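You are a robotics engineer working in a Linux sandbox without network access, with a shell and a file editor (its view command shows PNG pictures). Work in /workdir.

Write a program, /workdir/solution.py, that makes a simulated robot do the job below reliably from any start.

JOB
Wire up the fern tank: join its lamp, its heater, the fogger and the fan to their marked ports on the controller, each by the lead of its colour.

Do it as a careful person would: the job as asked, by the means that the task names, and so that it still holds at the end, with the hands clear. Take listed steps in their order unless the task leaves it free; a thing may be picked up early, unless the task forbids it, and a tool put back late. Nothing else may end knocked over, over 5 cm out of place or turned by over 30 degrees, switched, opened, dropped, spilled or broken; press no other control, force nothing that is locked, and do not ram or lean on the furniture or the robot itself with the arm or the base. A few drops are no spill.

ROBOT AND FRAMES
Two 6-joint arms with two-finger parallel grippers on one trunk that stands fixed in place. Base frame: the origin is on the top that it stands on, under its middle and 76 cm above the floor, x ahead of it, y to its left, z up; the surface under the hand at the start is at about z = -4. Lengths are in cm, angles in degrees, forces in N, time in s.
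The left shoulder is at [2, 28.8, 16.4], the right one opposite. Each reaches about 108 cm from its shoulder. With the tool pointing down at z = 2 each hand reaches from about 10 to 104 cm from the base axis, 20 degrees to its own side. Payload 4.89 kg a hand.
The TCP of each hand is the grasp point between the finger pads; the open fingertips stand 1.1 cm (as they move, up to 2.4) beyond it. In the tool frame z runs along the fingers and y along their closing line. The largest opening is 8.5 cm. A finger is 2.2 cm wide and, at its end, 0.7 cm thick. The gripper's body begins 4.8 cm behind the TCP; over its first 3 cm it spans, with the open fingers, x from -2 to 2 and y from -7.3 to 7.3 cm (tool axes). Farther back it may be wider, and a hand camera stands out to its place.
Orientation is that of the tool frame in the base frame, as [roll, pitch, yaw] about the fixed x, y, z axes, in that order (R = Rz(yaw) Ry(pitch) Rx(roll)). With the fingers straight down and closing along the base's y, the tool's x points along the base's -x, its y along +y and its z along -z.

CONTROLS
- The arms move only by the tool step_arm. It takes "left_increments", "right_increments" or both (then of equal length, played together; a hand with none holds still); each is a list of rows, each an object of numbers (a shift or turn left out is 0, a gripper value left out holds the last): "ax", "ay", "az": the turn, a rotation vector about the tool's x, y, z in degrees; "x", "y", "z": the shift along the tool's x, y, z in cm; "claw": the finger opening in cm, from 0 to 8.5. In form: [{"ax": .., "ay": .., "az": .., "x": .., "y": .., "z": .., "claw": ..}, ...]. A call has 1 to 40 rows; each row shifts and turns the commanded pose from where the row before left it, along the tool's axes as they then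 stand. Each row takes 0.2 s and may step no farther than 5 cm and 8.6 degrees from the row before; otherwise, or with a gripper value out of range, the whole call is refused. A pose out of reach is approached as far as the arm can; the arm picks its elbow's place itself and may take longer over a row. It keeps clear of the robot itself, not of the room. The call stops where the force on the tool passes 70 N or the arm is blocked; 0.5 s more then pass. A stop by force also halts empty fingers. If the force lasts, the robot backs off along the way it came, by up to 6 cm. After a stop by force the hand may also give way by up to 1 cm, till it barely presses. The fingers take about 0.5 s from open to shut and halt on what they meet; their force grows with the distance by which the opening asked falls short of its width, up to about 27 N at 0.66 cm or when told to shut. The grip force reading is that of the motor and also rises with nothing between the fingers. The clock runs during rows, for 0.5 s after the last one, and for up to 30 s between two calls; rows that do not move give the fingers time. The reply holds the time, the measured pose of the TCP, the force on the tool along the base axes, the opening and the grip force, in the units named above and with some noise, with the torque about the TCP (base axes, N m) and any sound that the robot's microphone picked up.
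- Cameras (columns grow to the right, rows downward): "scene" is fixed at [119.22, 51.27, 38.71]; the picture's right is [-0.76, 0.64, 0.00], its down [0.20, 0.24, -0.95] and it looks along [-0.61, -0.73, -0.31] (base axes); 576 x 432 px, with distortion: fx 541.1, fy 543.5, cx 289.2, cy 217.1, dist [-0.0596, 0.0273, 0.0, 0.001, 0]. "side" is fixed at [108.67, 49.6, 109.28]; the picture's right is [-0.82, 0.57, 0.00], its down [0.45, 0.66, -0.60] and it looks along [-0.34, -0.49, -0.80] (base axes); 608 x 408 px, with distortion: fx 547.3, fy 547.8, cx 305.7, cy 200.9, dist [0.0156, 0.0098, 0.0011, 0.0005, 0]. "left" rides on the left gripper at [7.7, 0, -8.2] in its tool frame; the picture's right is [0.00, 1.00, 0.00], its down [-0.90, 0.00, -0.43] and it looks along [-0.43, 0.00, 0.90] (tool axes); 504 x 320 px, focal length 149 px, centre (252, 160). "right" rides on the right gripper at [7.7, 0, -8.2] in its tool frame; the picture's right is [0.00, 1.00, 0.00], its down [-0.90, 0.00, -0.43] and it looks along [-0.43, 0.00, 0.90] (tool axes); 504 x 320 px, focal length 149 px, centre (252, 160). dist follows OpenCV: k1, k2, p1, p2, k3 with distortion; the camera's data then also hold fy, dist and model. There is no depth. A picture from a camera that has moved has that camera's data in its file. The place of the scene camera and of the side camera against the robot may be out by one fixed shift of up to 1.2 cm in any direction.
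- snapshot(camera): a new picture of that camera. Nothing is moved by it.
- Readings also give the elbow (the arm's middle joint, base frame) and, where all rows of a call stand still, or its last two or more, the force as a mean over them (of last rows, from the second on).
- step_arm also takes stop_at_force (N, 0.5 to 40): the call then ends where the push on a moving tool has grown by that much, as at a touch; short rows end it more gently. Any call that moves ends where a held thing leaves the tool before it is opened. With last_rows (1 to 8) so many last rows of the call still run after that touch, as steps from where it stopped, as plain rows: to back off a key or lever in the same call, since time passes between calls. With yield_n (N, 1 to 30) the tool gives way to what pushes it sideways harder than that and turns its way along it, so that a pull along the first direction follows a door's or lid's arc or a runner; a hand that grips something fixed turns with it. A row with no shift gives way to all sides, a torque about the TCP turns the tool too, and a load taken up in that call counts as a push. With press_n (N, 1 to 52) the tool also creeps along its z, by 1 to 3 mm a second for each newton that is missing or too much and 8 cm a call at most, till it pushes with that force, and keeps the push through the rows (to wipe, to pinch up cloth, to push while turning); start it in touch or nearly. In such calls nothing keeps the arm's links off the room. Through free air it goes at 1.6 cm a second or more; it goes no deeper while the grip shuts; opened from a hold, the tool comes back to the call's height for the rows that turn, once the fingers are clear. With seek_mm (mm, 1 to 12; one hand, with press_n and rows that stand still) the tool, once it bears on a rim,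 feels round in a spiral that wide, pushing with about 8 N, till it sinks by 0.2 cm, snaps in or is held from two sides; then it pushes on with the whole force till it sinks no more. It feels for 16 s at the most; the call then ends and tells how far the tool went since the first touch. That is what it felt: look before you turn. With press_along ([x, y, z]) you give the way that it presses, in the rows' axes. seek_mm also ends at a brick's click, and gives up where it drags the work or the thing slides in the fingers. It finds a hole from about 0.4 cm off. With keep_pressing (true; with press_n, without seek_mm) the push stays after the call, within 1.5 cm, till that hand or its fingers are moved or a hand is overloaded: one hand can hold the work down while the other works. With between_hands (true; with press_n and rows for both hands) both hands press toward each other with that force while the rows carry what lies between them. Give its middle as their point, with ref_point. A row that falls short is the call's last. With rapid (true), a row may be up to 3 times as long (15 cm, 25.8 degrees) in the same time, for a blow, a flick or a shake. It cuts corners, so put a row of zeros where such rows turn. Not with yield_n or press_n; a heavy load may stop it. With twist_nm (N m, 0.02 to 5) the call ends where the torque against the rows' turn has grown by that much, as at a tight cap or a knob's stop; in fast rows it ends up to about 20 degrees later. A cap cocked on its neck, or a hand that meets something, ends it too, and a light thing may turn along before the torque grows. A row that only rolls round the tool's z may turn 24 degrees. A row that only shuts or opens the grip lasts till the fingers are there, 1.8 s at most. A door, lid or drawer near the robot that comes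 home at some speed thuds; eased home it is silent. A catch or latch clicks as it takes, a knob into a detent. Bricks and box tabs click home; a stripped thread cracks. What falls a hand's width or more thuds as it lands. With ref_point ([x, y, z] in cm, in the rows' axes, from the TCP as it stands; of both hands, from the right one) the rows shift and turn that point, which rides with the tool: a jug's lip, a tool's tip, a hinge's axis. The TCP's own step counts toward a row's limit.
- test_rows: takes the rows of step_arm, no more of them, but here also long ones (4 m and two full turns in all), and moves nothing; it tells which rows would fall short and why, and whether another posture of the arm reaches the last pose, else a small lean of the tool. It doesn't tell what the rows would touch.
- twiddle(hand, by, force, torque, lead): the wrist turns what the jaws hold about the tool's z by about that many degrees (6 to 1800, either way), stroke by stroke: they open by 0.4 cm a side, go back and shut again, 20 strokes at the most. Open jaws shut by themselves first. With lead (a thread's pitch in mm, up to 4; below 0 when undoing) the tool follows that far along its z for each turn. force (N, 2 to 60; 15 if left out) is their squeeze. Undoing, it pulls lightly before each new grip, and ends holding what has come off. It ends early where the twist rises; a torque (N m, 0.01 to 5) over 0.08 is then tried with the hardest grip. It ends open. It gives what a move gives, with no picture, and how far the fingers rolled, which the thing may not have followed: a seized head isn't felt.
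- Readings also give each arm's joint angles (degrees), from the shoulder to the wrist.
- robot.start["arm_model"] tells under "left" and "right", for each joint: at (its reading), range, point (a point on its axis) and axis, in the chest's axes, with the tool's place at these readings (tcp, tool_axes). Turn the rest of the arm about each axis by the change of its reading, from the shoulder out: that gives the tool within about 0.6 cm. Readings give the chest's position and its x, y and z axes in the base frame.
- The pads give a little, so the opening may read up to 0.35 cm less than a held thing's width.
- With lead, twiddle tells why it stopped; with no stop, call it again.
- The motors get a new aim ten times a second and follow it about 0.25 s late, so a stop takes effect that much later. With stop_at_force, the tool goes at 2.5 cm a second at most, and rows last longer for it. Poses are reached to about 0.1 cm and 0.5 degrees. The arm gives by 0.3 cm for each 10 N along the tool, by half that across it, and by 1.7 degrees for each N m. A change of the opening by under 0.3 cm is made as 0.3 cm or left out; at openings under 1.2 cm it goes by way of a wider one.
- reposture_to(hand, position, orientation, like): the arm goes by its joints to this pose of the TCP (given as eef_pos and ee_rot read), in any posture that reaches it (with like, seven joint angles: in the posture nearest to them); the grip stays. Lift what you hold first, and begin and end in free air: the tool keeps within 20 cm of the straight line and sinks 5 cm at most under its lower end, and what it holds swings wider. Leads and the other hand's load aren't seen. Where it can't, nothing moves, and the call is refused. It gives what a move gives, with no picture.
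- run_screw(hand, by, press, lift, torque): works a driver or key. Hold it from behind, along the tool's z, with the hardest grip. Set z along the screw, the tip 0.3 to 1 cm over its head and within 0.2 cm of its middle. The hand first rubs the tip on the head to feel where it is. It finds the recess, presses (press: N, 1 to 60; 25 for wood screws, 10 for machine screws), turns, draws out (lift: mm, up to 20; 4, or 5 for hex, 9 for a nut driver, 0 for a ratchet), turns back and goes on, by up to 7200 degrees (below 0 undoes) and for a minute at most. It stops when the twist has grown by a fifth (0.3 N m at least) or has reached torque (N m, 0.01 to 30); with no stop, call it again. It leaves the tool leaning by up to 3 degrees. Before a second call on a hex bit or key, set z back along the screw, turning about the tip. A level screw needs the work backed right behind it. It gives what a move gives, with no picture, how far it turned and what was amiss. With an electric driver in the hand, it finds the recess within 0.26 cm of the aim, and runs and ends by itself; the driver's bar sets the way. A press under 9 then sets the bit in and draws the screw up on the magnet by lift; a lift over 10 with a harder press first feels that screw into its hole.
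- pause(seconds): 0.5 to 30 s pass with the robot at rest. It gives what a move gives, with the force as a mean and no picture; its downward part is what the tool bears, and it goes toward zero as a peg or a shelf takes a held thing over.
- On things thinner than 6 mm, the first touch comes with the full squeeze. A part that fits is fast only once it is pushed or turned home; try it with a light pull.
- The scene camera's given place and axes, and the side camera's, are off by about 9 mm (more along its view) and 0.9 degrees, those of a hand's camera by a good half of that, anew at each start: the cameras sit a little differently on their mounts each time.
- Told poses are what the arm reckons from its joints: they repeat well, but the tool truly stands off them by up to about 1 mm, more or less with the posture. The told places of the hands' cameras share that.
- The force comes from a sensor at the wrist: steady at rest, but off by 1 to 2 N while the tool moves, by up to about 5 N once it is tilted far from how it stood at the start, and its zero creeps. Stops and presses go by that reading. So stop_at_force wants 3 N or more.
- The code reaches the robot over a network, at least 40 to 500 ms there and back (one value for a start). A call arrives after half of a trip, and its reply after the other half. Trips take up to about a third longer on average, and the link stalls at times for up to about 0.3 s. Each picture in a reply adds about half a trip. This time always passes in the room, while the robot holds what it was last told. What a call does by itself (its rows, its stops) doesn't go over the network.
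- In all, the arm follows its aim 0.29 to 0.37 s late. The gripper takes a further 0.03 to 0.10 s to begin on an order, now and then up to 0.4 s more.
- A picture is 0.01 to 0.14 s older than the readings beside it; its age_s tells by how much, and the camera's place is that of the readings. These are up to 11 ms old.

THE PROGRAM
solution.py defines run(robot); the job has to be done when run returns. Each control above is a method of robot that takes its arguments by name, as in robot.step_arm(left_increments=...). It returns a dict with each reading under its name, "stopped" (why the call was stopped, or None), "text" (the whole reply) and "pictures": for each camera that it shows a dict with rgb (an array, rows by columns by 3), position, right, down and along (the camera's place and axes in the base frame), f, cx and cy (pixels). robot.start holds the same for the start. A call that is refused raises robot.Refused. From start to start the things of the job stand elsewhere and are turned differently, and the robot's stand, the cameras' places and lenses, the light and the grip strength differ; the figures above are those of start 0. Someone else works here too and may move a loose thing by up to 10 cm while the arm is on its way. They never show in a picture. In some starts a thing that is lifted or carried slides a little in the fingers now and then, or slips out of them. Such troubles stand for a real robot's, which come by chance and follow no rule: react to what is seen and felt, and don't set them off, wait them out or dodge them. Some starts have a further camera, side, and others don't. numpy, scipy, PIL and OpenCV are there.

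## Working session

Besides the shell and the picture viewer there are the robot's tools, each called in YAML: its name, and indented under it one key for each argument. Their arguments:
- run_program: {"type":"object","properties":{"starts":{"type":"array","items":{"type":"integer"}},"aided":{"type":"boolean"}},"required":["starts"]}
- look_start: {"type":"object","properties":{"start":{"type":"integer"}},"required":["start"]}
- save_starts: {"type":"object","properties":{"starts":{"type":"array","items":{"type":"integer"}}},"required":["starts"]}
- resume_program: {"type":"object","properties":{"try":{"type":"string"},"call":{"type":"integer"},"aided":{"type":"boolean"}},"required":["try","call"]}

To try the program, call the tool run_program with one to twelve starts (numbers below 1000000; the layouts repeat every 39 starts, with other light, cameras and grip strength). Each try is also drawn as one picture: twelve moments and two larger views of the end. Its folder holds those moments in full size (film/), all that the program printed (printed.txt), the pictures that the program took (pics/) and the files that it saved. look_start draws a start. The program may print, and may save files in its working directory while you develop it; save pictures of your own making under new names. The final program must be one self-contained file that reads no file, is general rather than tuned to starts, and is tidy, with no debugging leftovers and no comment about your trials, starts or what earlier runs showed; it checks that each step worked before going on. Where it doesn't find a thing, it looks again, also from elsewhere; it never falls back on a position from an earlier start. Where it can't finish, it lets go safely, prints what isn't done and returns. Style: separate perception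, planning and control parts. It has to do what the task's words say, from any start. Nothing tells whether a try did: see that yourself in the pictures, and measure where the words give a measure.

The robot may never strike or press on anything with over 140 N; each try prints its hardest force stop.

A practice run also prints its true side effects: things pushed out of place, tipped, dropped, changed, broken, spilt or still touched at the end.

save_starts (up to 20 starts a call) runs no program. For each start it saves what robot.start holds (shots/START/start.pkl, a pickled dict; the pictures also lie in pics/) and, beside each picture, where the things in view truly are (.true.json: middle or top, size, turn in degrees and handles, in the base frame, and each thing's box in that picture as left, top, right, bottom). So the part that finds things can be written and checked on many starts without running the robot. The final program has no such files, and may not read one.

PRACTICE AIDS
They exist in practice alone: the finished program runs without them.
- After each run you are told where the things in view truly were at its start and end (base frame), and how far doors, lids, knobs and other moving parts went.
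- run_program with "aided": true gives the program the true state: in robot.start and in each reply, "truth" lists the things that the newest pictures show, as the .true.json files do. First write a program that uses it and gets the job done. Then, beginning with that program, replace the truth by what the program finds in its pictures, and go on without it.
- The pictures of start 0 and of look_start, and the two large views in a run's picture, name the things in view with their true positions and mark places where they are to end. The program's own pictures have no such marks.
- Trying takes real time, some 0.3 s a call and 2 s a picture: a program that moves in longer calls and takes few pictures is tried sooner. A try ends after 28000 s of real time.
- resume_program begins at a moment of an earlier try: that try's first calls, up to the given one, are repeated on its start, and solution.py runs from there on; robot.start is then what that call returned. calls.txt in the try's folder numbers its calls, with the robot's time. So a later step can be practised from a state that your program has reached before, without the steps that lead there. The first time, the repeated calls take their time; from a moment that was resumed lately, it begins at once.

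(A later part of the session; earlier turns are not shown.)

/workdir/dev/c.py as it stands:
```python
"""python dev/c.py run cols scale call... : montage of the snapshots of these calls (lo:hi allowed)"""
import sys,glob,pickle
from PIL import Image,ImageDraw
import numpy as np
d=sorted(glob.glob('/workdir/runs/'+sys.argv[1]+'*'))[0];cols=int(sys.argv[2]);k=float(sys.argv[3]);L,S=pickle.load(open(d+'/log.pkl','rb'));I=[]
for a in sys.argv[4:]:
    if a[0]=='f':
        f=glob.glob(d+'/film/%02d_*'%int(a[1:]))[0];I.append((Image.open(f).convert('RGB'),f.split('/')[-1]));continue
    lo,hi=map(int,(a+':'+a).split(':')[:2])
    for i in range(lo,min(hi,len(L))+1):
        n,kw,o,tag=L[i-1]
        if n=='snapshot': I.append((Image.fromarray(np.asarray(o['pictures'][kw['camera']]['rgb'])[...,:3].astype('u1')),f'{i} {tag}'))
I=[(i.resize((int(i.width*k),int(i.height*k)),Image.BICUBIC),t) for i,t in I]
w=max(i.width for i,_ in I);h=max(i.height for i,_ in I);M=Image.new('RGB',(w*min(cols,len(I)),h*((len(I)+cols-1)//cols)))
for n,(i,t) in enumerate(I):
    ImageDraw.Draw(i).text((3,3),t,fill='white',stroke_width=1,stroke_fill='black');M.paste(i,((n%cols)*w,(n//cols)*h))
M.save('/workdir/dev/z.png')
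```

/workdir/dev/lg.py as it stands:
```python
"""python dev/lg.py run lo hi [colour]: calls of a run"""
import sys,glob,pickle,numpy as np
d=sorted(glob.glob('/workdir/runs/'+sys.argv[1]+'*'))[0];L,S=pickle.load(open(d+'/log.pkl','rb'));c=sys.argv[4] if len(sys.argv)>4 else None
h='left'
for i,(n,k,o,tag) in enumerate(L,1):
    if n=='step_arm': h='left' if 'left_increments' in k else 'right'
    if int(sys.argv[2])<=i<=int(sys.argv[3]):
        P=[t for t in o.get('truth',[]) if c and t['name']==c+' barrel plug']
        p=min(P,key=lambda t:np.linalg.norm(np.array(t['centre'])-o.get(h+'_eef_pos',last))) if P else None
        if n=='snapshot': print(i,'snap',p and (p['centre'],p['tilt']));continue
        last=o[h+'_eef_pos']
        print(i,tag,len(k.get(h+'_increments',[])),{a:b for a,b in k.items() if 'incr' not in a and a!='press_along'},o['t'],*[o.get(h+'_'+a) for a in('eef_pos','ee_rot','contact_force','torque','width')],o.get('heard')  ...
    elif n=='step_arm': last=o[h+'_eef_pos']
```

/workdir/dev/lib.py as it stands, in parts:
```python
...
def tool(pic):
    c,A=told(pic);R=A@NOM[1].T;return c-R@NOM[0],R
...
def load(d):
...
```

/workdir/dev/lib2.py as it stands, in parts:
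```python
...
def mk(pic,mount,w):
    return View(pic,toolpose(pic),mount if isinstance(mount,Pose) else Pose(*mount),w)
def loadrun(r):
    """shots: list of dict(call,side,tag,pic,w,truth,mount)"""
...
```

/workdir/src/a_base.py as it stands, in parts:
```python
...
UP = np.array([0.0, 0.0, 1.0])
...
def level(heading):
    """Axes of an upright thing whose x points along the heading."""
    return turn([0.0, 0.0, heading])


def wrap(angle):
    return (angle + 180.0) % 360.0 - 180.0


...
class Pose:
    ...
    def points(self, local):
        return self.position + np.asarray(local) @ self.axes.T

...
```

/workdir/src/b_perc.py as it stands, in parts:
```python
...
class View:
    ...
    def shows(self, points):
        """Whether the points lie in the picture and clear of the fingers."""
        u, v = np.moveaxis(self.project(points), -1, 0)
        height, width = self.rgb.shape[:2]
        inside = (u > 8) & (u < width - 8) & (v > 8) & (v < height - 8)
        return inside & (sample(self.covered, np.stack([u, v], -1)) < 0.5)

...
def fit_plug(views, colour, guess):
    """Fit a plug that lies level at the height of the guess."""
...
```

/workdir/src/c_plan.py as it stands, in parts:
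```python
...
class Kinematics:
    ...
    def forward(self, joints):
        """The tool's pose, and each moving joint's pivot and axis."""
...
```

```bash
cd /workdir && cat > dev/t.py <<'E'
exec(open('/workdir/dev/lib2.py').read())
from multiprocessing import Pool
def one(r):
    try: S,T=loadrun(r)
    except Exception: return []
    L,_=pickle.load(open('/workdir/runs/'+r+'/log.pkl','rb'));out=[];V=[]
    for e in S:
        if e['mount'] is None: continue
        v=mk(e['pic'],e['mount'],e['w'])
        if e['tag']=='find': V=(V+[v])[-2:]
        elif e['tag']=='pick' and len(V)==2:
            c=v.tool.points([0.2,0,2.3])-4.5*UP
            P=[t for t in e['truth'] if 'barrel' in t['name']]
            if not P: continue
            t=min(P,key=lambda t:np.linalg.norm(t['centre']-c));col=t['name'].split()[0]
            if np.linalg.norm(t['centre']-c)>1.5: continue
            g=np.array(t['centre'])+[.1,.1,0];g[2]=-2.35 if g[2]>-2.9 else -3.35
            F=[w for w in V if w.shows(g)]
            if not F: continue
            fits=[fit_plug(x,col,g) for x in([v],F,F+[v],F+[v,v])]
            R=level(fits[0].heading)
            out.append((r,e['call'],col,e['side'],[np.append(((t['centre']-f.middle)@R)[:2],wrap(f.heading-fits[0].heading)) for f in fits],[f.score for f in fits]))
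    return out
runs=[d.split('/')[-1] for d in sorted(glob.glob('/workdir/runs/02[3-8]*'))]
with Pool(4) as p: O=sum(p.map(one,runs),[])
pickle.dump(O,open('/tmp/fits.pkl','wb'))
for k in sorted({(o[2],o[3]) for o in O}):
    E=np.array([o[4] for o in O if (o[2],o[3])==k]);print(k,len(E))
    for i,n in enumerate(('close','far','all','all2')): print('   ',n,'mean',E[:,i].mean(0),'sd',E[:,i].std(0),'x',E[:,i,0].min().round(2),E[:,i,0].max().round(2))
E
nproc; time python dev/t.py
```

```text
2
('blue', 'left') 68
    close mean [0.08 0.03 0.  ] sd [0.12 0.08 0.  ] x -0.17 0.51
    far mean [0.02 0.05 0.6 ] sd [0.11 0.12 1.26] x -0.25 0.35
    all mean [0.04 0.04 0.38] sd [0.1  0.1  1.25] x -0.2 0.37
    all2 mean [0.05 0.03 0.5 ] sd [0.1  0.09 0.98] x -0.18 0.4
('green', 'left') 67
    close mean [0.07 0.04 0.  ] sd [0.13 0.07 0.  ] x -0.36 0.41
    far mean [0.03 0.04 0.44] sd [0.09 0.09 1.12] x -0.17 0.3
    all mean [0.04 0.04 0.31] sd [0.09 0.08 1.21] x -0.14 0.33
    all2 mean [0.04 0.04 0.21] sd [0.09 0.07 1.25] x -0.16 0.35
('red', 'left') 20
    close mean [0.06 0.05 0.  ] sd [0.1  0.05 0.  ] x -0.14 0.26
    far mean [0.   0.1  0.25] sd [0.08 0.06 0.64] x -0.12 0.17
    all mean [ 0.02  0.09 -0.2 ] sd [0.08 0.06 0.77] x -0.12 0.19
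    all2 mean [ 0.02  0.08 -0.23] sd [0.08 0.05 0.73] x -0.13 0.19
('red', 'right') 27
    close mean [-0.06  0.    0.  ] sd [0.18 0.06 0.  ] x -0.42 0.28
    far mean [-0.05 -0.01  0.01] sd [0.11 0.05 0.82] x -0.26 0.1
    all mean [-0.06 -0.01  0.16] sd [0.13 0.05 0.71] x -0.32 0.11
    all2 mean [-0.06 -0.01  0.2 ] sd [0.14 0.05 0.73] x -0.35 0.15
('yellow', 'left') 32
    close mean [0.12 0.05 0.  ] sd [0.14 0.09 0.  ] x -0.11 0.49
    far mean [-0.01  0.11  0.05] sd [0.1  0.12 3.65] x -0.19 0.19
    all mean [ 0.02  0.09 -1.04] sd [0.1  0.12 3.16] x -0.15 0.23
    all2 mean [ 0.04  0.08 -1.27] sd [0.11 0.12 3.02] x -0.13 0.28
('yellow', 'right') 36
    close mean [-0.18 -0.03  0.  ] sd [0.16 0.1  0.  ] x -0.55 0.2
    far mean [-0.07 -0.04  0.22] sd [0.12 0.13 2.6 ] x -0.25 0.15
    all mean [-0.09 -0.03 -0.29] sd [0.12 0.12 2.2 ] x -0.25 0.13
    all2 mean [-0.1  -0.03 -0.24] sd [0.11 0.11 1.93] x -0.26 0.12
real	0m21.237s
user	0m34.637s
sys	0m1.080s
```

```bash
cd /workdir && for a in "027_start19 103 107 yellow" "027_start19 124 127 red" "027_start19 163 166 green" "028_start9 236 239 green" "028_start9 328 331 blue" "027_start6 252 255 green" "028_start10 82 86 yellow" "027_start6 80 83 yellow" "027_start6 60 63 red" "027_start4 227 230 blue"; do echo $a; python dev/lg.py $a | sed -E "s/'ref_point': \[[^]]*\]//; s/\(.* hand\): the force on the tool changed by as much as was asked; the//" | cut -c1-220; done
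```

```text
027_start19 103 107 yellow
103 insert 8 {} 183.0 [80.27, -17.15, 2.44] [-179.8, 30.3, 87.0] [-0.3, 1.7, 0.0] [-0.16, 0.0, 0.02] 1.31    ([80.2, -18.3, 0.3], 90)
104 insert 17 {'stop_at_force': 18.0} 184.9 [80.23, -17.93, 2.51] [-179.8, 30.5, 87.0] [-1.0, 1.4, 2.5] [-0.15, 0.02, 0.03] 1.31   stopped in row 6  c ([80.2, -19.1, 0.4], 90)
105 insert 21 {'press_n': 20.0, } 189.8 [80.26, -18.96, 2.54] [-179.5, 29.8, 87.2] [-5.9, 19.5, 3.2] [0.09, 0.15, -0.13] 1.31 snap   ([80.2, -20.1, 0.4], 89)
106 insert 1 {} 190.7 [80.24, -18.95, 2.54] [-179.9, 29.9, 87.0] [-2.4, 7.8, 1.8] [-0.06, 0.07, -0.04] 1.31    ([80.1, -20.1, 0.4], 89)
107 insert 1 {} 192.3 [80.25, -18.94, 2.54] [-180.0, 30.1, 87.0] [-0.2, 1.4, 0.2] [-0.14, 0.02, 0.0] 2.39    ([80.1, -20.1, 0.4], 90)
027_start19 124 127 red
124 insert 8 {} 219.4 [71.29, -16.89, 2.38] [-179.8, 30.2, 87.0] [-0.7, 1.4, -0.1] [-0.16, -0.04, 0.08] 1.31    ([71.2, -18.0, 0.3], 90)
125 insert 17 {'stop_at_force': 18.0} 221.4 [71.31, -17.72, 2.46] [-179.8, 30.4, 87.0] [-1.0, 1.7, 2.2] [-0.17, 0.04, -0.01] 1.29   stopped in row 7  c ([71.2, -18.9, 0.4], 90)
126 insert 21 {'press_n': 20.0, } 226.3 [71.23, -18.74, 2.51] [-179.6, 29.6, 87.2] [-5.2, 20.5, 4.2] [0.17, 0.06, -0.04] 1.29 snap   ([71.1, -19.9, 0.4], 90)
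127 insert 1 {} 227.2 [71.22, -18.71, 2.48] [-179.8, 30.1, 87.3] [-1.8, 6.2, 2.6] [-0.06, -0.02, 0.04] 1.29    ([71.1, -19.9, 0.4], 90)
027_start19 163 166 green
163 insert 8 {} 286.8 [66.75, -16.81, 2.38] [-179.7, 29.8, 87.2] [-0.3, 1.4, 0.1] [-0.12, 0.01, 0.06] 1.29    ([66.7, -17.9, 0.2], 90)
164 insert 17 {'stop_at_force': 18.0} 289.0 [66.74, -17.75, 2.54] [-179.8, 30.0, 87.2] [-0.3, 2.1, 2.1] [-0.2, 0.03, 0.02] 1.29   stopped in row 8  c ([66.7, -18.9, 0.4], 90)
165 insert 21 {'press_n': 20.0, } 293.9 [66.7, -18.66, 2.58] [-179.6, 29.3, 87.5] [-3.2, 17.2, 5.4] [-0.01, 0.1, -0.06] 1.29 snap   ([66.6, -19.8, 0.4], 89)
166 insert 1 {} 294.8 [66.68, -18.65, 2.58] [-180.0, 29.5, 87.4] [-1.2, 8.2, 2.3] [-0.15, 0.09, -0.02] 1.29    ([66.6, -19.8, 0.4], 90)
028_start9 236 239 green
236 insert 8 {} 378.5 [70.23, -16.78, 2.43] [179.9, 30.0, 89.6] [-1.4, 1.0, -1.8] [-0.2, -0.21, 0.11] 1.28    ([70.2, -18.0, 0.3], 93)
237 insert 17 {'stop_at_force': 18.0} 381.3 [70.19, -18.24, 2.45] [179.9, 29.8, 89.3] [-0.4, -1.5, -2.3] [-0.28, -0.19, 0.11] 1.28   stopped in row 11   ([70.2, -19.4, 0.3], 93)
238 insert 21 {'press_n': 20.0, } 386.1 [70.22, -18.57, 2.5] [-179.3, 29.3, 89.9] [-8.9, 19.7, 1.8] [0.16, 0.03, -0.12] 1.28 snap   ([70.2, -19.7, 0.3], 92)
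239 insert 1 {} 387.0 [70.19, -18.54, 2.47] [179.9, 29.9, 89.5] [-3.3, 5.3, 0.4] [-0.12, -0.13, 0.1] 1.28    ([70.2, -19.7, 0.3], 93)
028_start9 328 331 blue
328 insert 8 {} 519.2 [49.41, -16.23, 2.02] [-179.9, 30.4, 89.7] [-1.4, 0.8, -1.5] [-0.16, -0.22, 0.11] 1.32    ([49.4, -17.4, -0.1], 90)
329 insert 17 {'stop_at_force': 18.0} 521.0 [49.39, -17.06, 2.05] [-179.9, 30.4, 89.7] [-0.7, 0.6, -1.4] [-0.15, -0.13, 0.07] 1.28   stopped in row 6  c ([49.4, -18.2, -0.1], 91)
330 insert 21 {'press_n': 20.0, } 525.8 [49.42, -18.58, 2.13] [-179.5, 29.4, 89.5] [-3.6, 17.9, 1.4] [0.06, -0.12, -0.07] 1.28 snap   ([49.4, -19.7, 0.0], 90)
331 insert 1 {} 526.7 [49.42, -18.55, 2.1] [-179.6, 30.0, 89.4] [-1.7, 6.0, 0.7] [-0.09, -0.09, -0.02] 1.28    ([49.4, -19.7, 0.0], 90)
027_start6 252 255 green
252 insert 8 {} 437.4 [36.55, -17.45, 2.07] [179.8, 30.0, 89.3] [-0.1, 1.3, -0.3] [-0.19, 0.0, 0.03] 1.31    ([36.5, -18.5, -0.1], 90)
253 insert 17 {'stop_at_force': 18.0} 439.3 [36.56, -18.3, 2.06] [179.8, 30.2, 89.3] [-0.6, 1.5, 2.3] [-0.3, -0.04, 0.05] 1.31   stopped in row 7  c ([36.5, -19.3, 0.0], 90)
254 insert 21 {'press_n': 20.0, } 444.3 [36.58, -19.34, 2.12] [-180.0, 29.7, 89.2] [-1.2, 16.9, 4.5] [-0.03, 0.0, -0.03] 1.31 snap   ([36.5, -20.4, 0.0], 90)
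255 insert 1 {} 445.2 [36.58, -19.34, 2.12] [179.9, 29.7, 89.2] [-0.5, 6.0, 2.8] [-0.18, -0.03, 0.0] 1.31    ([36.5, -20.4, 0.0], 90)
028_start10 82 86 yellow
82 insert 8 {} 137.4 [92.04, -18.18, 15.34] [151.8, 27.2, 73.8] [2.9, -1.4, 0.8] [0.27, 0.33, -0.22] 1.32    ([92.9, -18.8, 13.4], 91)
83 insert 17 {'stop_at_force': 18.0} 141.3 [91.93, -20.14, 15.34] [151.8, 26.4, 74.2] [6.7, 3.6, -2.3] [0.35, 0.19, -0.09] 1.32   stopped in row 17  ([92.8, -20.7, 13.4], 90)
84 insert 21 {'press_n': 20.0, } 146.2 [91.91, -21.0, 15.85] [151.0, 26.5, 73.5] [8.9, 17.0, 8.0] [0.4, 0.12, -0.27] 1.32 snap   ([92.8, -21.6, 13.9], 90)
85 insert 1 {} 147.0 [91.9, -20.98, 15.85] [150.9, 26.6, 73.6] [7.2, 9.8, 7.3] [0.25, 0.05, -0.22] 1.32    ([92.8, -21.6, 13.9], 90)
86 insert 1 {} 149.1 [91.88, -20.47, 15.74] [150.8, 25.7, 73.9] [4.3, 4.4, -0.1] [0.41, 0.14, -0.1] 2.36    ([92.7, -21.0, 13.6], 90)
027_start6 80 83 yellow
80 insert 9 {} 141.6 [93.2, -18.12, 15.36] [152.0, 26.5, 75.6] [2.0, 1.4, 2.4] [0.06, 0.37, -0.19] 1.28    ([94.1, -18.8, 13.5], 93)
81 insert 17 {'stop_at_force': 18.0} 146.0 [93.14, -20.42, 15.31] [151.7, 26.0, 75.9] [4.0, 7.3, 1.2] [0.19, 0.32, -0.14] 1.28 snap  stopped in row 17  ([94.0, -21.1, 13.4], 92)
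82 insert 1 {} 148.2 [93.13, -20.31, 15.24] [151.8, 26.0, 76.0] [1.8, 1.6, 2.8] [0.06, 0.35, -0.19] 2.4    ([94.0, -21.0, 13.3], 92)
83 insert 5 {} 150.0 [93.12, -17.92, 18.82] [151.8, 27.4, 75.5] [2.2, 1.0, 2.1] [0.08, 0.35, -0.2] 2.4    ([94.0, -21.0, 13.3], 92)
027_start6 60 63 red
60 insert 8 {} 106.6 [93.26, -18.21, 1.56] [157.3, 28.1, 78.1] [1.6, 1.6, 2.2] [0.04, 0.32, -0.15] 1.28    ([94.0, -19.1, -0.4], 90)
61 insert 17 {'stop_at_force': 18.0} 110.6 [93.24, -20.22, 1.6] [157.3, 27.6, 78.4] [2.8, 3.1, 0.8] [0.15, 0.27, -0.1] 1.28 snap  stopped in row 17  ([94.0, -21.1, -0.4], 89)
62 insert 1 {} 111.8 [93.27, -20.24, 1.53] [157.3, 28.4, 78.4] [1.5, 1.0, 2.5] [0.12, 0.29, -0.14] 2.4    ([94.0, -21.1, -0.4], 90)
63 insert 5 {} 113.5 [93.33, -17.75, 5.15] [157.3, 27.7, 77.9] [1.9, 1.3, 1.6] [0.02, 0.28, -0.18] 2.4    ([94.0, -21.1, -0.4], 90)
027_start4 227 230 blue
227 insert 8 {} 395.8 [48.11, -17.0, 2.02] [-179.8, 30.2, 89.7] [0.5, 1.8, 0.8] [-0.2, 0.08, -0.1] 1.27    ([48.1, -17.9, 0.0], 90)
228 insert 17 {'stop_at_force': 18.0} 399.7 [48.1, -19.23, 2.07] [-179.6, 29.8, 89.6] [-0.8, 1.4, 0.2] [-0.26, 0.13, -0.18] 1.27 snap  stopped in row 16   ([48.1, -20.1, 0.0], 90)
229 insert 1 {} 400.8 [48.12, -19.2, 1.97] [-179.8, 30.5, 90.0] [0.3, 1.6, -0.1] [-0.25, 0.05, -0.11] 2.39    ([48.1, -20.1, 0.0], 90)
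230 insert 5 {} 402.6 [48.15, -16.48, 5.45] [179.8, 30.2, 89.4] [0.9, 1.0, 0.4] [-0.15, 0.12, -0.12] 2.39    ([48.1, -20.1, 0.0], 90)
```

```bash
cd /workdir && ls runs/028_start14/film runs/028_start14 | head -40; python dev/c.py 028_start14 2 1.3 f9 f10 f11 f12
```

```text
runs/028_start14:
calls.txt
film
film.png
log.pkl
notes.txt
pics
printed.txt
solution.py

runs/028_start14/film:
00_0s.png
01_10s.png
02_22s.png
03_44s.png
04_58s.png
05_69s.png
06_82s.png
07_94s.png
08_107s.png
09_128s.png
10_142s.png
11_157s.pngTraceback (most recent call last):
  File "/workdir/dev/c.py", line 8, in <module>
    f=glob.glob(d+'/film/%02d_*'%int(a[1:]))[0];I.append((Image.open(f).convert('RGB'),f.split('/')[-1]));continue
      ~~~~~~~~~~~~~~~~~~~~~~~~~~~~~~~~~~~~~~^^^
IndexError: list index out of range
```

View /workdir/runs/028_start14/film.png

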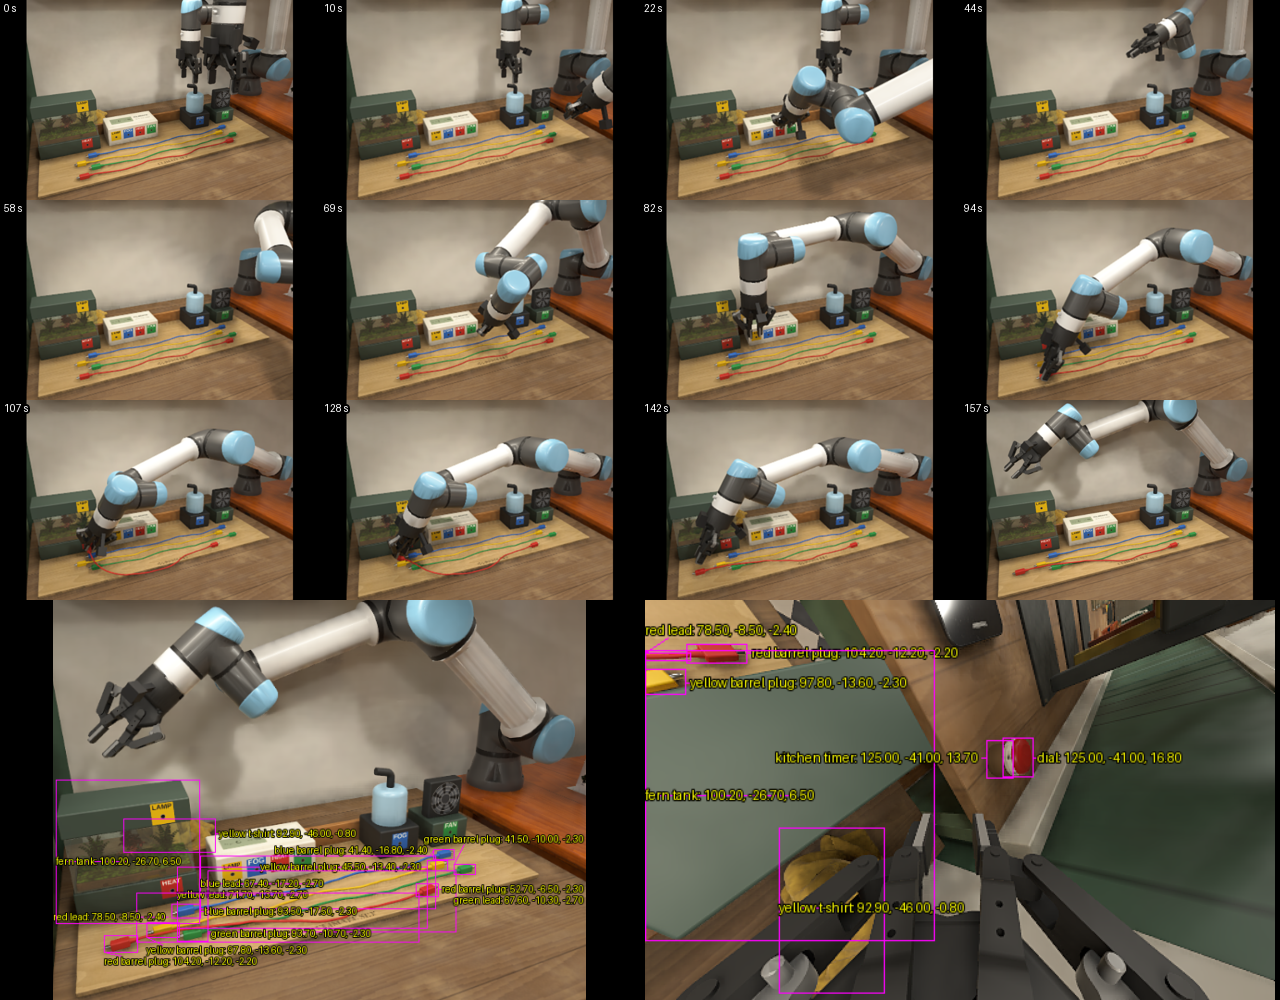

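```bash
cd /workdir && python dev/c.py 028_start14 2 1.6 f9 f10; python - <<'E'
import pickle,glob,numpy as np
L,S=pickle.load(open('runs/028_start14/log.pkl','rb'))
T={}
for i,(n,k,o,tag) in enumerate(L,1):
    for t in o.get('truth',[]):
        if t['name'] in('fogger','airing fan','fern tank','controller'):
            if T.get(t['name'])!=t: print(i,t)
            T[t['name']]=t
for d in sorted(glob.glob('runs/02[3-8]*')):
    try: L,S=pickle.load(open(d+'/log.pkl','rb'))
    except: continue
    J=[(o['right_joint angles'][1],i,o['right_joint angles'],o['right_elbow'],'leant' in o['text']) for i,(n,k,o,tag) in enumerate(L,1) if n=='step_arm' and 'right_increments' in k]
    print(d[5:],S['bench'][0].round(1),max(j for j in J if not j[4]),[j[2][:4] for j in J if j[4]][:3])
E
```

```text
1 {'name': 'fogger', 'centre': [49.5, -25.7, 6.0], 'size': [9.0, 10.0, 18.0], 'yaw': 178.0, 'tilt': 0, 'foot_top_z': [-3.0, 15.0]}
1 {'name': 'airing fan', 'centre': [36.9, -25.9, 3.9], 'size': [9.0, 10.0, 13.8], 'yaw': 179.0, 'tilt': 0, 'foot_top_z': [-3.0, 10.8]}
1 {'name': 'controller', 'centre': [77.4, -26.5, 0.5], 'size': [19.0, 10.0, 7.0], 'yaw': 179.0, 'tilt': 0, 'foot_top_z': [-3.0, 4.0]}
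18 {'name': 'fern tank', 'centre': [99.9, -26.7, 6.5], 'size': [20.0, 10.0, 19.0], 'yaw': 179.0, 'tilt': 0, 'foot_top_z': [-3.0, 16.0]}
77 {'name': 'fern tank', 'centre': [99.9, -26.8, 6.5], 'size': [20.0, 10.0, 19.0], 'yaw': 179.0, 'tilt': 0, 'foot_top_z': [-3.0, 16.0]}
78 {'name': 'fern tank', 'centre': [100.2, -26.8, 6.5], 'size': [20.0, 10.0, 19.0], 'yaw': 179.0, 'tilt': 0, 'foot_top_z': [-3.0, 16.0]}
80 {'name': 'fern tank', 'centre': [100.2, -26.7, 6.5], 'size': [20.0, 10.0, 19.0], 'yaw': 179.0, 'tilt': 0, 'foot_top_z': [-3.0, 16.0]}
023_start0 [ 75.6 -21.3   0. ] (70.9, 39, [20.3, 70.9, 0.0, 28.4, 89.6, 133.9, 149.5], [43.41, -27.41, 30.3], False) []
023_start11 [ 76.1 -21.7   0. ] (72.4, 43, [20.1, 72.4, 0.0, 26.9, 89.1, 136.9, 154.1], [43.79, -27.41, 29.31], False) []
023_start15 [ 71.1 -21.9   0. ] (68.9, 43, [18.1, 68.9, 0.0, 27.4, 77.3, 123.5, 147.1], [43.48, -29.01, 31.7], False) []
023_start2 [ 76.6 -21.8   0. ] (72.8, 39, [19.9, 72.8, 0.0, 24.9, 88.8, 134.0, 147.8], [43.92, -27.49, 29.01], False) []
024_start12 [ 71.2 -26.8   0. ] (66.2, 47, [10.7, 66.2, 0.0, 25.8, 89.8, 101.9, 100.0], [44.1, -34.09, 33.6], False) []
024_start16 [ 76.9 -22.4   0. ] (71.4, 43, [20.0, 71.4, 0.0, 29.5, 93.9, 137.5, 150.2], [43.62, -27.59, 30.02], False) []
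024_start26 [ 71.2 -26.6   0. ] (67.2, 43, [14.4, 67.2, 0.0, 29.4, 76.2, 119.1, 136.1], [43.8, -31.58, 32.9], False) []
024_start3 [ 71.1 -21.6   0. ] (69.8, 56, [16.9, 69.8, 0.0, 27.1, 97.5, 121.4, 107.9], [43.99, -29.7, 31.09], False) []
024_start5 [ 76.3 -20.7   0. ] (72.9, 39, [21.0, 72.9, 0.0, 26.1, 90.0, 137.3, 153.1], [43.69, -26.81, 28.9], False) []
024_start6 [ 77.  -22.2   0. ] (72.3, 60, [15.0, 72.3, 0.0, 30.0, 107.6, 122.8, 107.7], [44.92, -30.8, 29.29], False) []
027_start13 [ 70.8 -25.6   0. ] (68.1, 43, [14.9, 68.1, 0.0, 27.5, 74.2, 118.4, 137.7], [43.9, -31.21, 32.3], False) []
027_start19 [ 73.  -21.3   0. ] (69.4, 60, [15.7, 69.4, 0.0, 33.5, 101.8, 121.5, 111.4], [44.1, -30.6, 31.32], False) []
027_start27 [ 70.9 -21.9   0. ] (67.4, 43, [18.2, 67.4, 0.0, 30.4, 79.8, 123.1, 145.9], [43.1, -29.09, 32.69], False) []
027_start31 [ 75.4 -22.1   0. ] (71.4, 43, [19.2, 71.4, 0.0, 25.9, 85.8, 130.7, 146.5], [43.8, -28.11, 30.01], False) []
027_start4 [ 75.7 -21.8   0. ] (70.4, 39, [20.1, 70.4, 0.0, 29.8, 90.9, 134.2, 148.6], [43.4, -27.62, 30.7], False) []
027_start6 [ 77.  -22.2   0. ] (71.5, 43, [20.0, 71.5, 0.0, 29.3, 94.0, 137.3, 150.4], [43.59, -27.51, 29.89], False) []
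028_start10 [ 75.7 -21.4   0. ] (70.9, 62, [15.4, 70.9, 0.0, 32.8, 107.9, 123.4, 110.9], [44.49, -30.7, 30.28], False) [[13.5, 75.3, 0.0, 24.6], [15.9, 69.8, 0.0, 25.5]]
028_start14 [ 77.4 -21.5   0. ] (76.7, 73, [14.2, 76.7, 0.0, 23.9, 114.3, 117.2, 71.9], [45.9, -31.09, 26.21], False) [[10.8, 75.7, 0.0, 25.3], [10.7, 76.0, 0.0, 25.1], [10.7, 76.1, 0.0, 24.8]]
028_start7 [ 76.8 -21.9   0. ] (75.0, 99, [13.9, 75.0, 0.0, 26.9, 124.2, 111.2, 39.2], [45.71, -31.5, 27.39], False) [[13.8, 74.8, 0.0, 27.6], [13.9, 75.1, 0.0, 26.9], [13.5, 74.6, 0.0, 29.0]]
028_start9 [ 76.8 -21.1   0. ] (76.2, 99, [15.7, 76.2, 0.0, 29.1, 132.1, 104.1, 25.1], [45.5, -30.22, 26.5], False) []
```

View /workdir/dev/z.png

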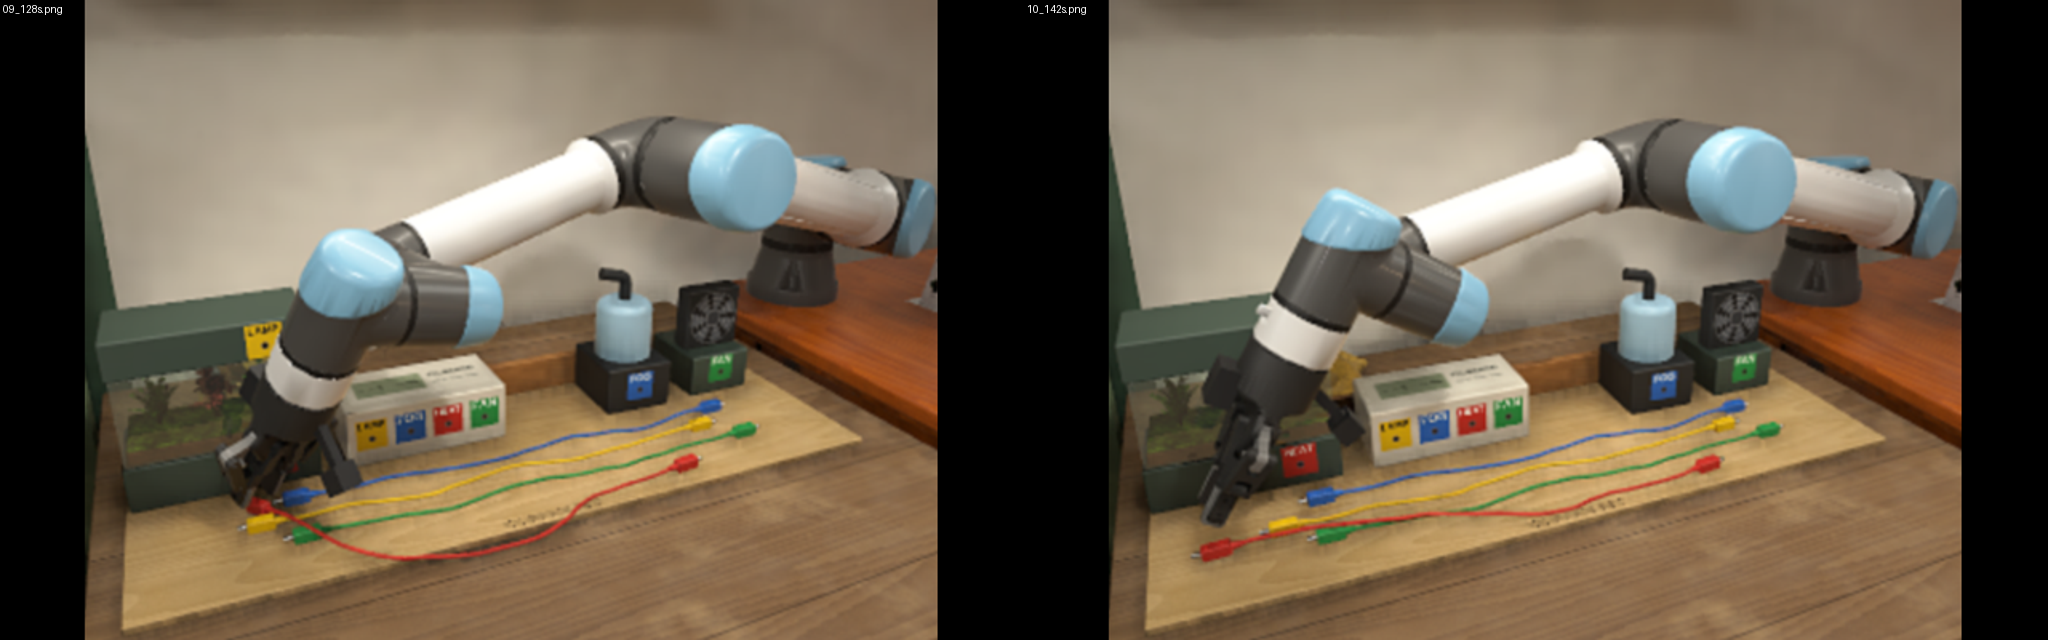

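```bash
cd /workdir && cat > dev/t.py <<'E'
exec(open('/workdir/dev/lib2.py').read())
st=pickle.load(open('/workdir/shots/0/start.pkl','rb'))
m=st['arm_model']['right'];print(np.array(m['point'])+st['chest position'],np.array(m['axis']),m['at'],sep='\n')
K=Kinematics(m,np.array(st['chest position']),99)
R=[]
for d in sorted(glob.glob('runs/02[3-8]*')):
    try: L,S=pickle.load(open(d+'/log.pkl','rb'))
    except: continue
    tank=None;pl=False
    for i,(n,k,o,tag) in enumerate(L,1):
        for t in o.get('truth',[]):
            if t['name']=='fern tank': tank=t
        if n=='step_arm' and 'right_increments' in k and tank:
            q=np.array(o['right_joint angles']);P,pv,ax=K.forward(q)
            def dist(p):
                l=(p-tank['centre'])@level(tank['yaw']-180);b=np.abs(l)-[10,5,9.5];return np.linalg.norm(np.maximum(b,0),axis=-1)
            w=pv[3]
            R.append((dist(w+ax[3]*np.linspace(-2,2,5)[:,None]).min(),d[5:],i,tag,'LEANT' if 'leant' in o['text'] else '',w.round(1),((w-tank['centre'])@level(tank['yaw']-180)-[-10,5,9.5]).round(1),pv[2].round(1),o['right_elbow']))
R.sort(key=lambda r:r[0])
for r in R[:45]: print('%.1f'%r[0],*r[1:7])
print(R[0][7:])
E
python dev/t.py
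```

```text
[[  6.   -42.    16.41]
 [  2.58 -28.63  16.41]
 [  2.58 -28.63  16.41]
 [  9.5  -40.38  58.74]
 [ 43.35 -31.71  40.98]
 [ 40.2  -19.41  40.98]
 [ 49.88 -16.93  30.98]]
[[ 0.    0.    1.  ]
 [-0.25  0.97  0.  ]
 [ 0.    0.    0.  ]
 [-0.25  0.97  0.  ]
 [ 0.25 -0.97  0.  ]
 [-0.97 -0.25  0.  ]
 [-0.   -0.   -1.  ]]
[14.36, 5.11, 0.0, 111.83, 116.9, 90.02, 14.29]
6.2 028_start7 129 pick LEANT [ 82.7 -21.6  17.3] [-6.7 -4.3  1.3]
6.2 028_start7 121 pick LEANT [ 82.8 -21.5  17.7] [-6.6 -4.2  1.7]
6.2 028_start10 45 pick LEANT [ 83.4 -22.7  20.5] [-4.9 -1.   4.5]
6.2 028_start7 554 pick LEANT [ 83.3 -22.3  18.2] [-6.4 -5.2  2.2]
6.2 028_start7 564 pick LEANT [ 83.3 -22.4  18.2] [-6.4 -5.4  2.2]
6.2 028_start7 113 pick LEANT [ 82.7 -22.9  18.5] [-6.3 -5.1  2.5]
6.3 028_start7 546 pick LEANT [ 83.1 -22.2  18. ] [-6.5 -5.   2. ]
6.3 028_start7 538 pick LEANT [ 83.  -22.8  18.4] [-6.4 -5.2  2.4]
6.3 028_start7 101 lay_down LEANT [ 82.9 -22.2  19.2] [-6.  -4.9  3.2]
6.3 028_start7 100 lay_down LEANT [ 82.8 -22.4  19.1] [-6.1 -5.   3.1]
6.4 028_start7 99 lay_down  [ 82.9 -22.2  19.3] [-6.  -4.9  3.3]
6.4 028_start14 77 lay_down LEANT [ 84.1 -26.4  19.4] [-5.8 -4.9  3.4]
6.4 028_start14 79  LEANT [ 84.2 -26.5  19.2] [-6.  -5.   3.2]
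6.4 028_start14 78  LEANT [ 84.2 -26.5  19.1] [-6.  -5.   3.1]
6.9 028_start14 72 pick  [ 83.3 -21.7  19. ] [-6.7 -0.3  3. ]
6.9 028_start14 73 pick  [ 83.3 -21.7  19. ] [-6.7 -0.3  3. ]
6.9 028_start9 98 pick  [ 82.  -19.9  16.3] [-7.4  0.9  0.3]
6.9 028_start9 99 pick  [ 81.9 -19.9  16.2] [-7.5  1.   0.2]
7.0 028_start9 69 pick  [ 82.4 -21.4  18.6] [-7.  -0.6  2.6]
7.1 028_start9 68 pick  [ 82.3 -21.5  18.5] [-7.1 -0.7  2.5]
7.1 028_start9 97 pick  [ 81.8 -20.1  16.9] [-7.6  0.7  0.9]
7.2 028_start9 84 pick  [ 81.7 -18.7  16.7] [-7.7  2.1  0.7]
7.2 028_start9 114 pick  [ 81.7 -19.7  16.4] [-7.7  1.2  0.4]
7.2 028_start9 115 pick  [ 81.7 -19.7  16.4] [-7.7  1.2  0.4]
7.3 028_start9 85 pick  [ 81.6 -18.6  16.5] [-7.8  2.2  0.5]
7.3 028_start9 113 pick  [ 81.6 -19.6  17. ] [-7.8  1.3  1. ]
7.4 028_start9 83 pick  [ 81.6 -18.6  17.4] [-7.8  2.2  1.4]
7.4 028_start9 67 pick  [ 82.3 -21.5  19.3] [-7.1 -0.7  3.3]
7.4 028_start14 71 pick  [ 82.9 -21.7  19.5] [-7.  -0.3  3.5]
7.5 028_start7 109 pick  [ 82.6 -22.6  21. ] [-6.2 -4.8  5. ]
7.5 028_start7 107 pick  [ 82.3 -22.1  20.8] [-6.4 -4.4  4.8]
7.5 028_start9 74 lay_down  [ 81.4 -19.1  17.1] [-8.   1.7  1.1]
7.5 028_start9 75 lay_down  [ 81.4 -19.1  17.1] [-8.   1.7  1.1]
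7.6 028_start7 534 pick  [ 83.1 -22.5  21. ] [-6.3 -5.1  5. ]
7.6 028_start7 533 pick  [ 83.1 -22.5  21.1] [-6.3 -5.1  5.1]
7.7 024_start3 60 insert  [ 79.5 -20.1  22.9] [-3.9  1.6  6.9]
7.8 028_start7 102 lay_down  [ 82.8 -23.4  21.8] [-6.  -5.6  5.6]
7.8 028_start7 111 pick  [ 81.4 -21.1  19.8] [-7.4 -3.4  3.8]
7.8 023_start15 89 pick  [ 75.1 -26.   16.2] [-8.4 -4.   0.2]
7.8 023_start15 90 pick  [ 75.1 -26.   16.2] [-8.4 -4.   0.2]
7.8 028_start9 105 lay_down  [ 81.  -20.   16.4] [-8.4  0.9  0.4]
7.8 028_start7 119 pick  [ 82.3 -22.   20.8] [-6.8 -4.2  4.8]
7.9 028_start9 104 lay_down  [ 81.  -20.   16.3] [-8.4  0.9  0.3]
7.9 027_start19 62 insert  [ 80.4 -21.7  22.3] [-5.3 -0.1  6.3]
7.9 027_start19 60 insert  [ 80.9 -20.2  22.6] [-4.9  1.2  6.6]
(array([ 45.8, -31. ,  26.5]), [45.8, -31.12, 26.49])
```

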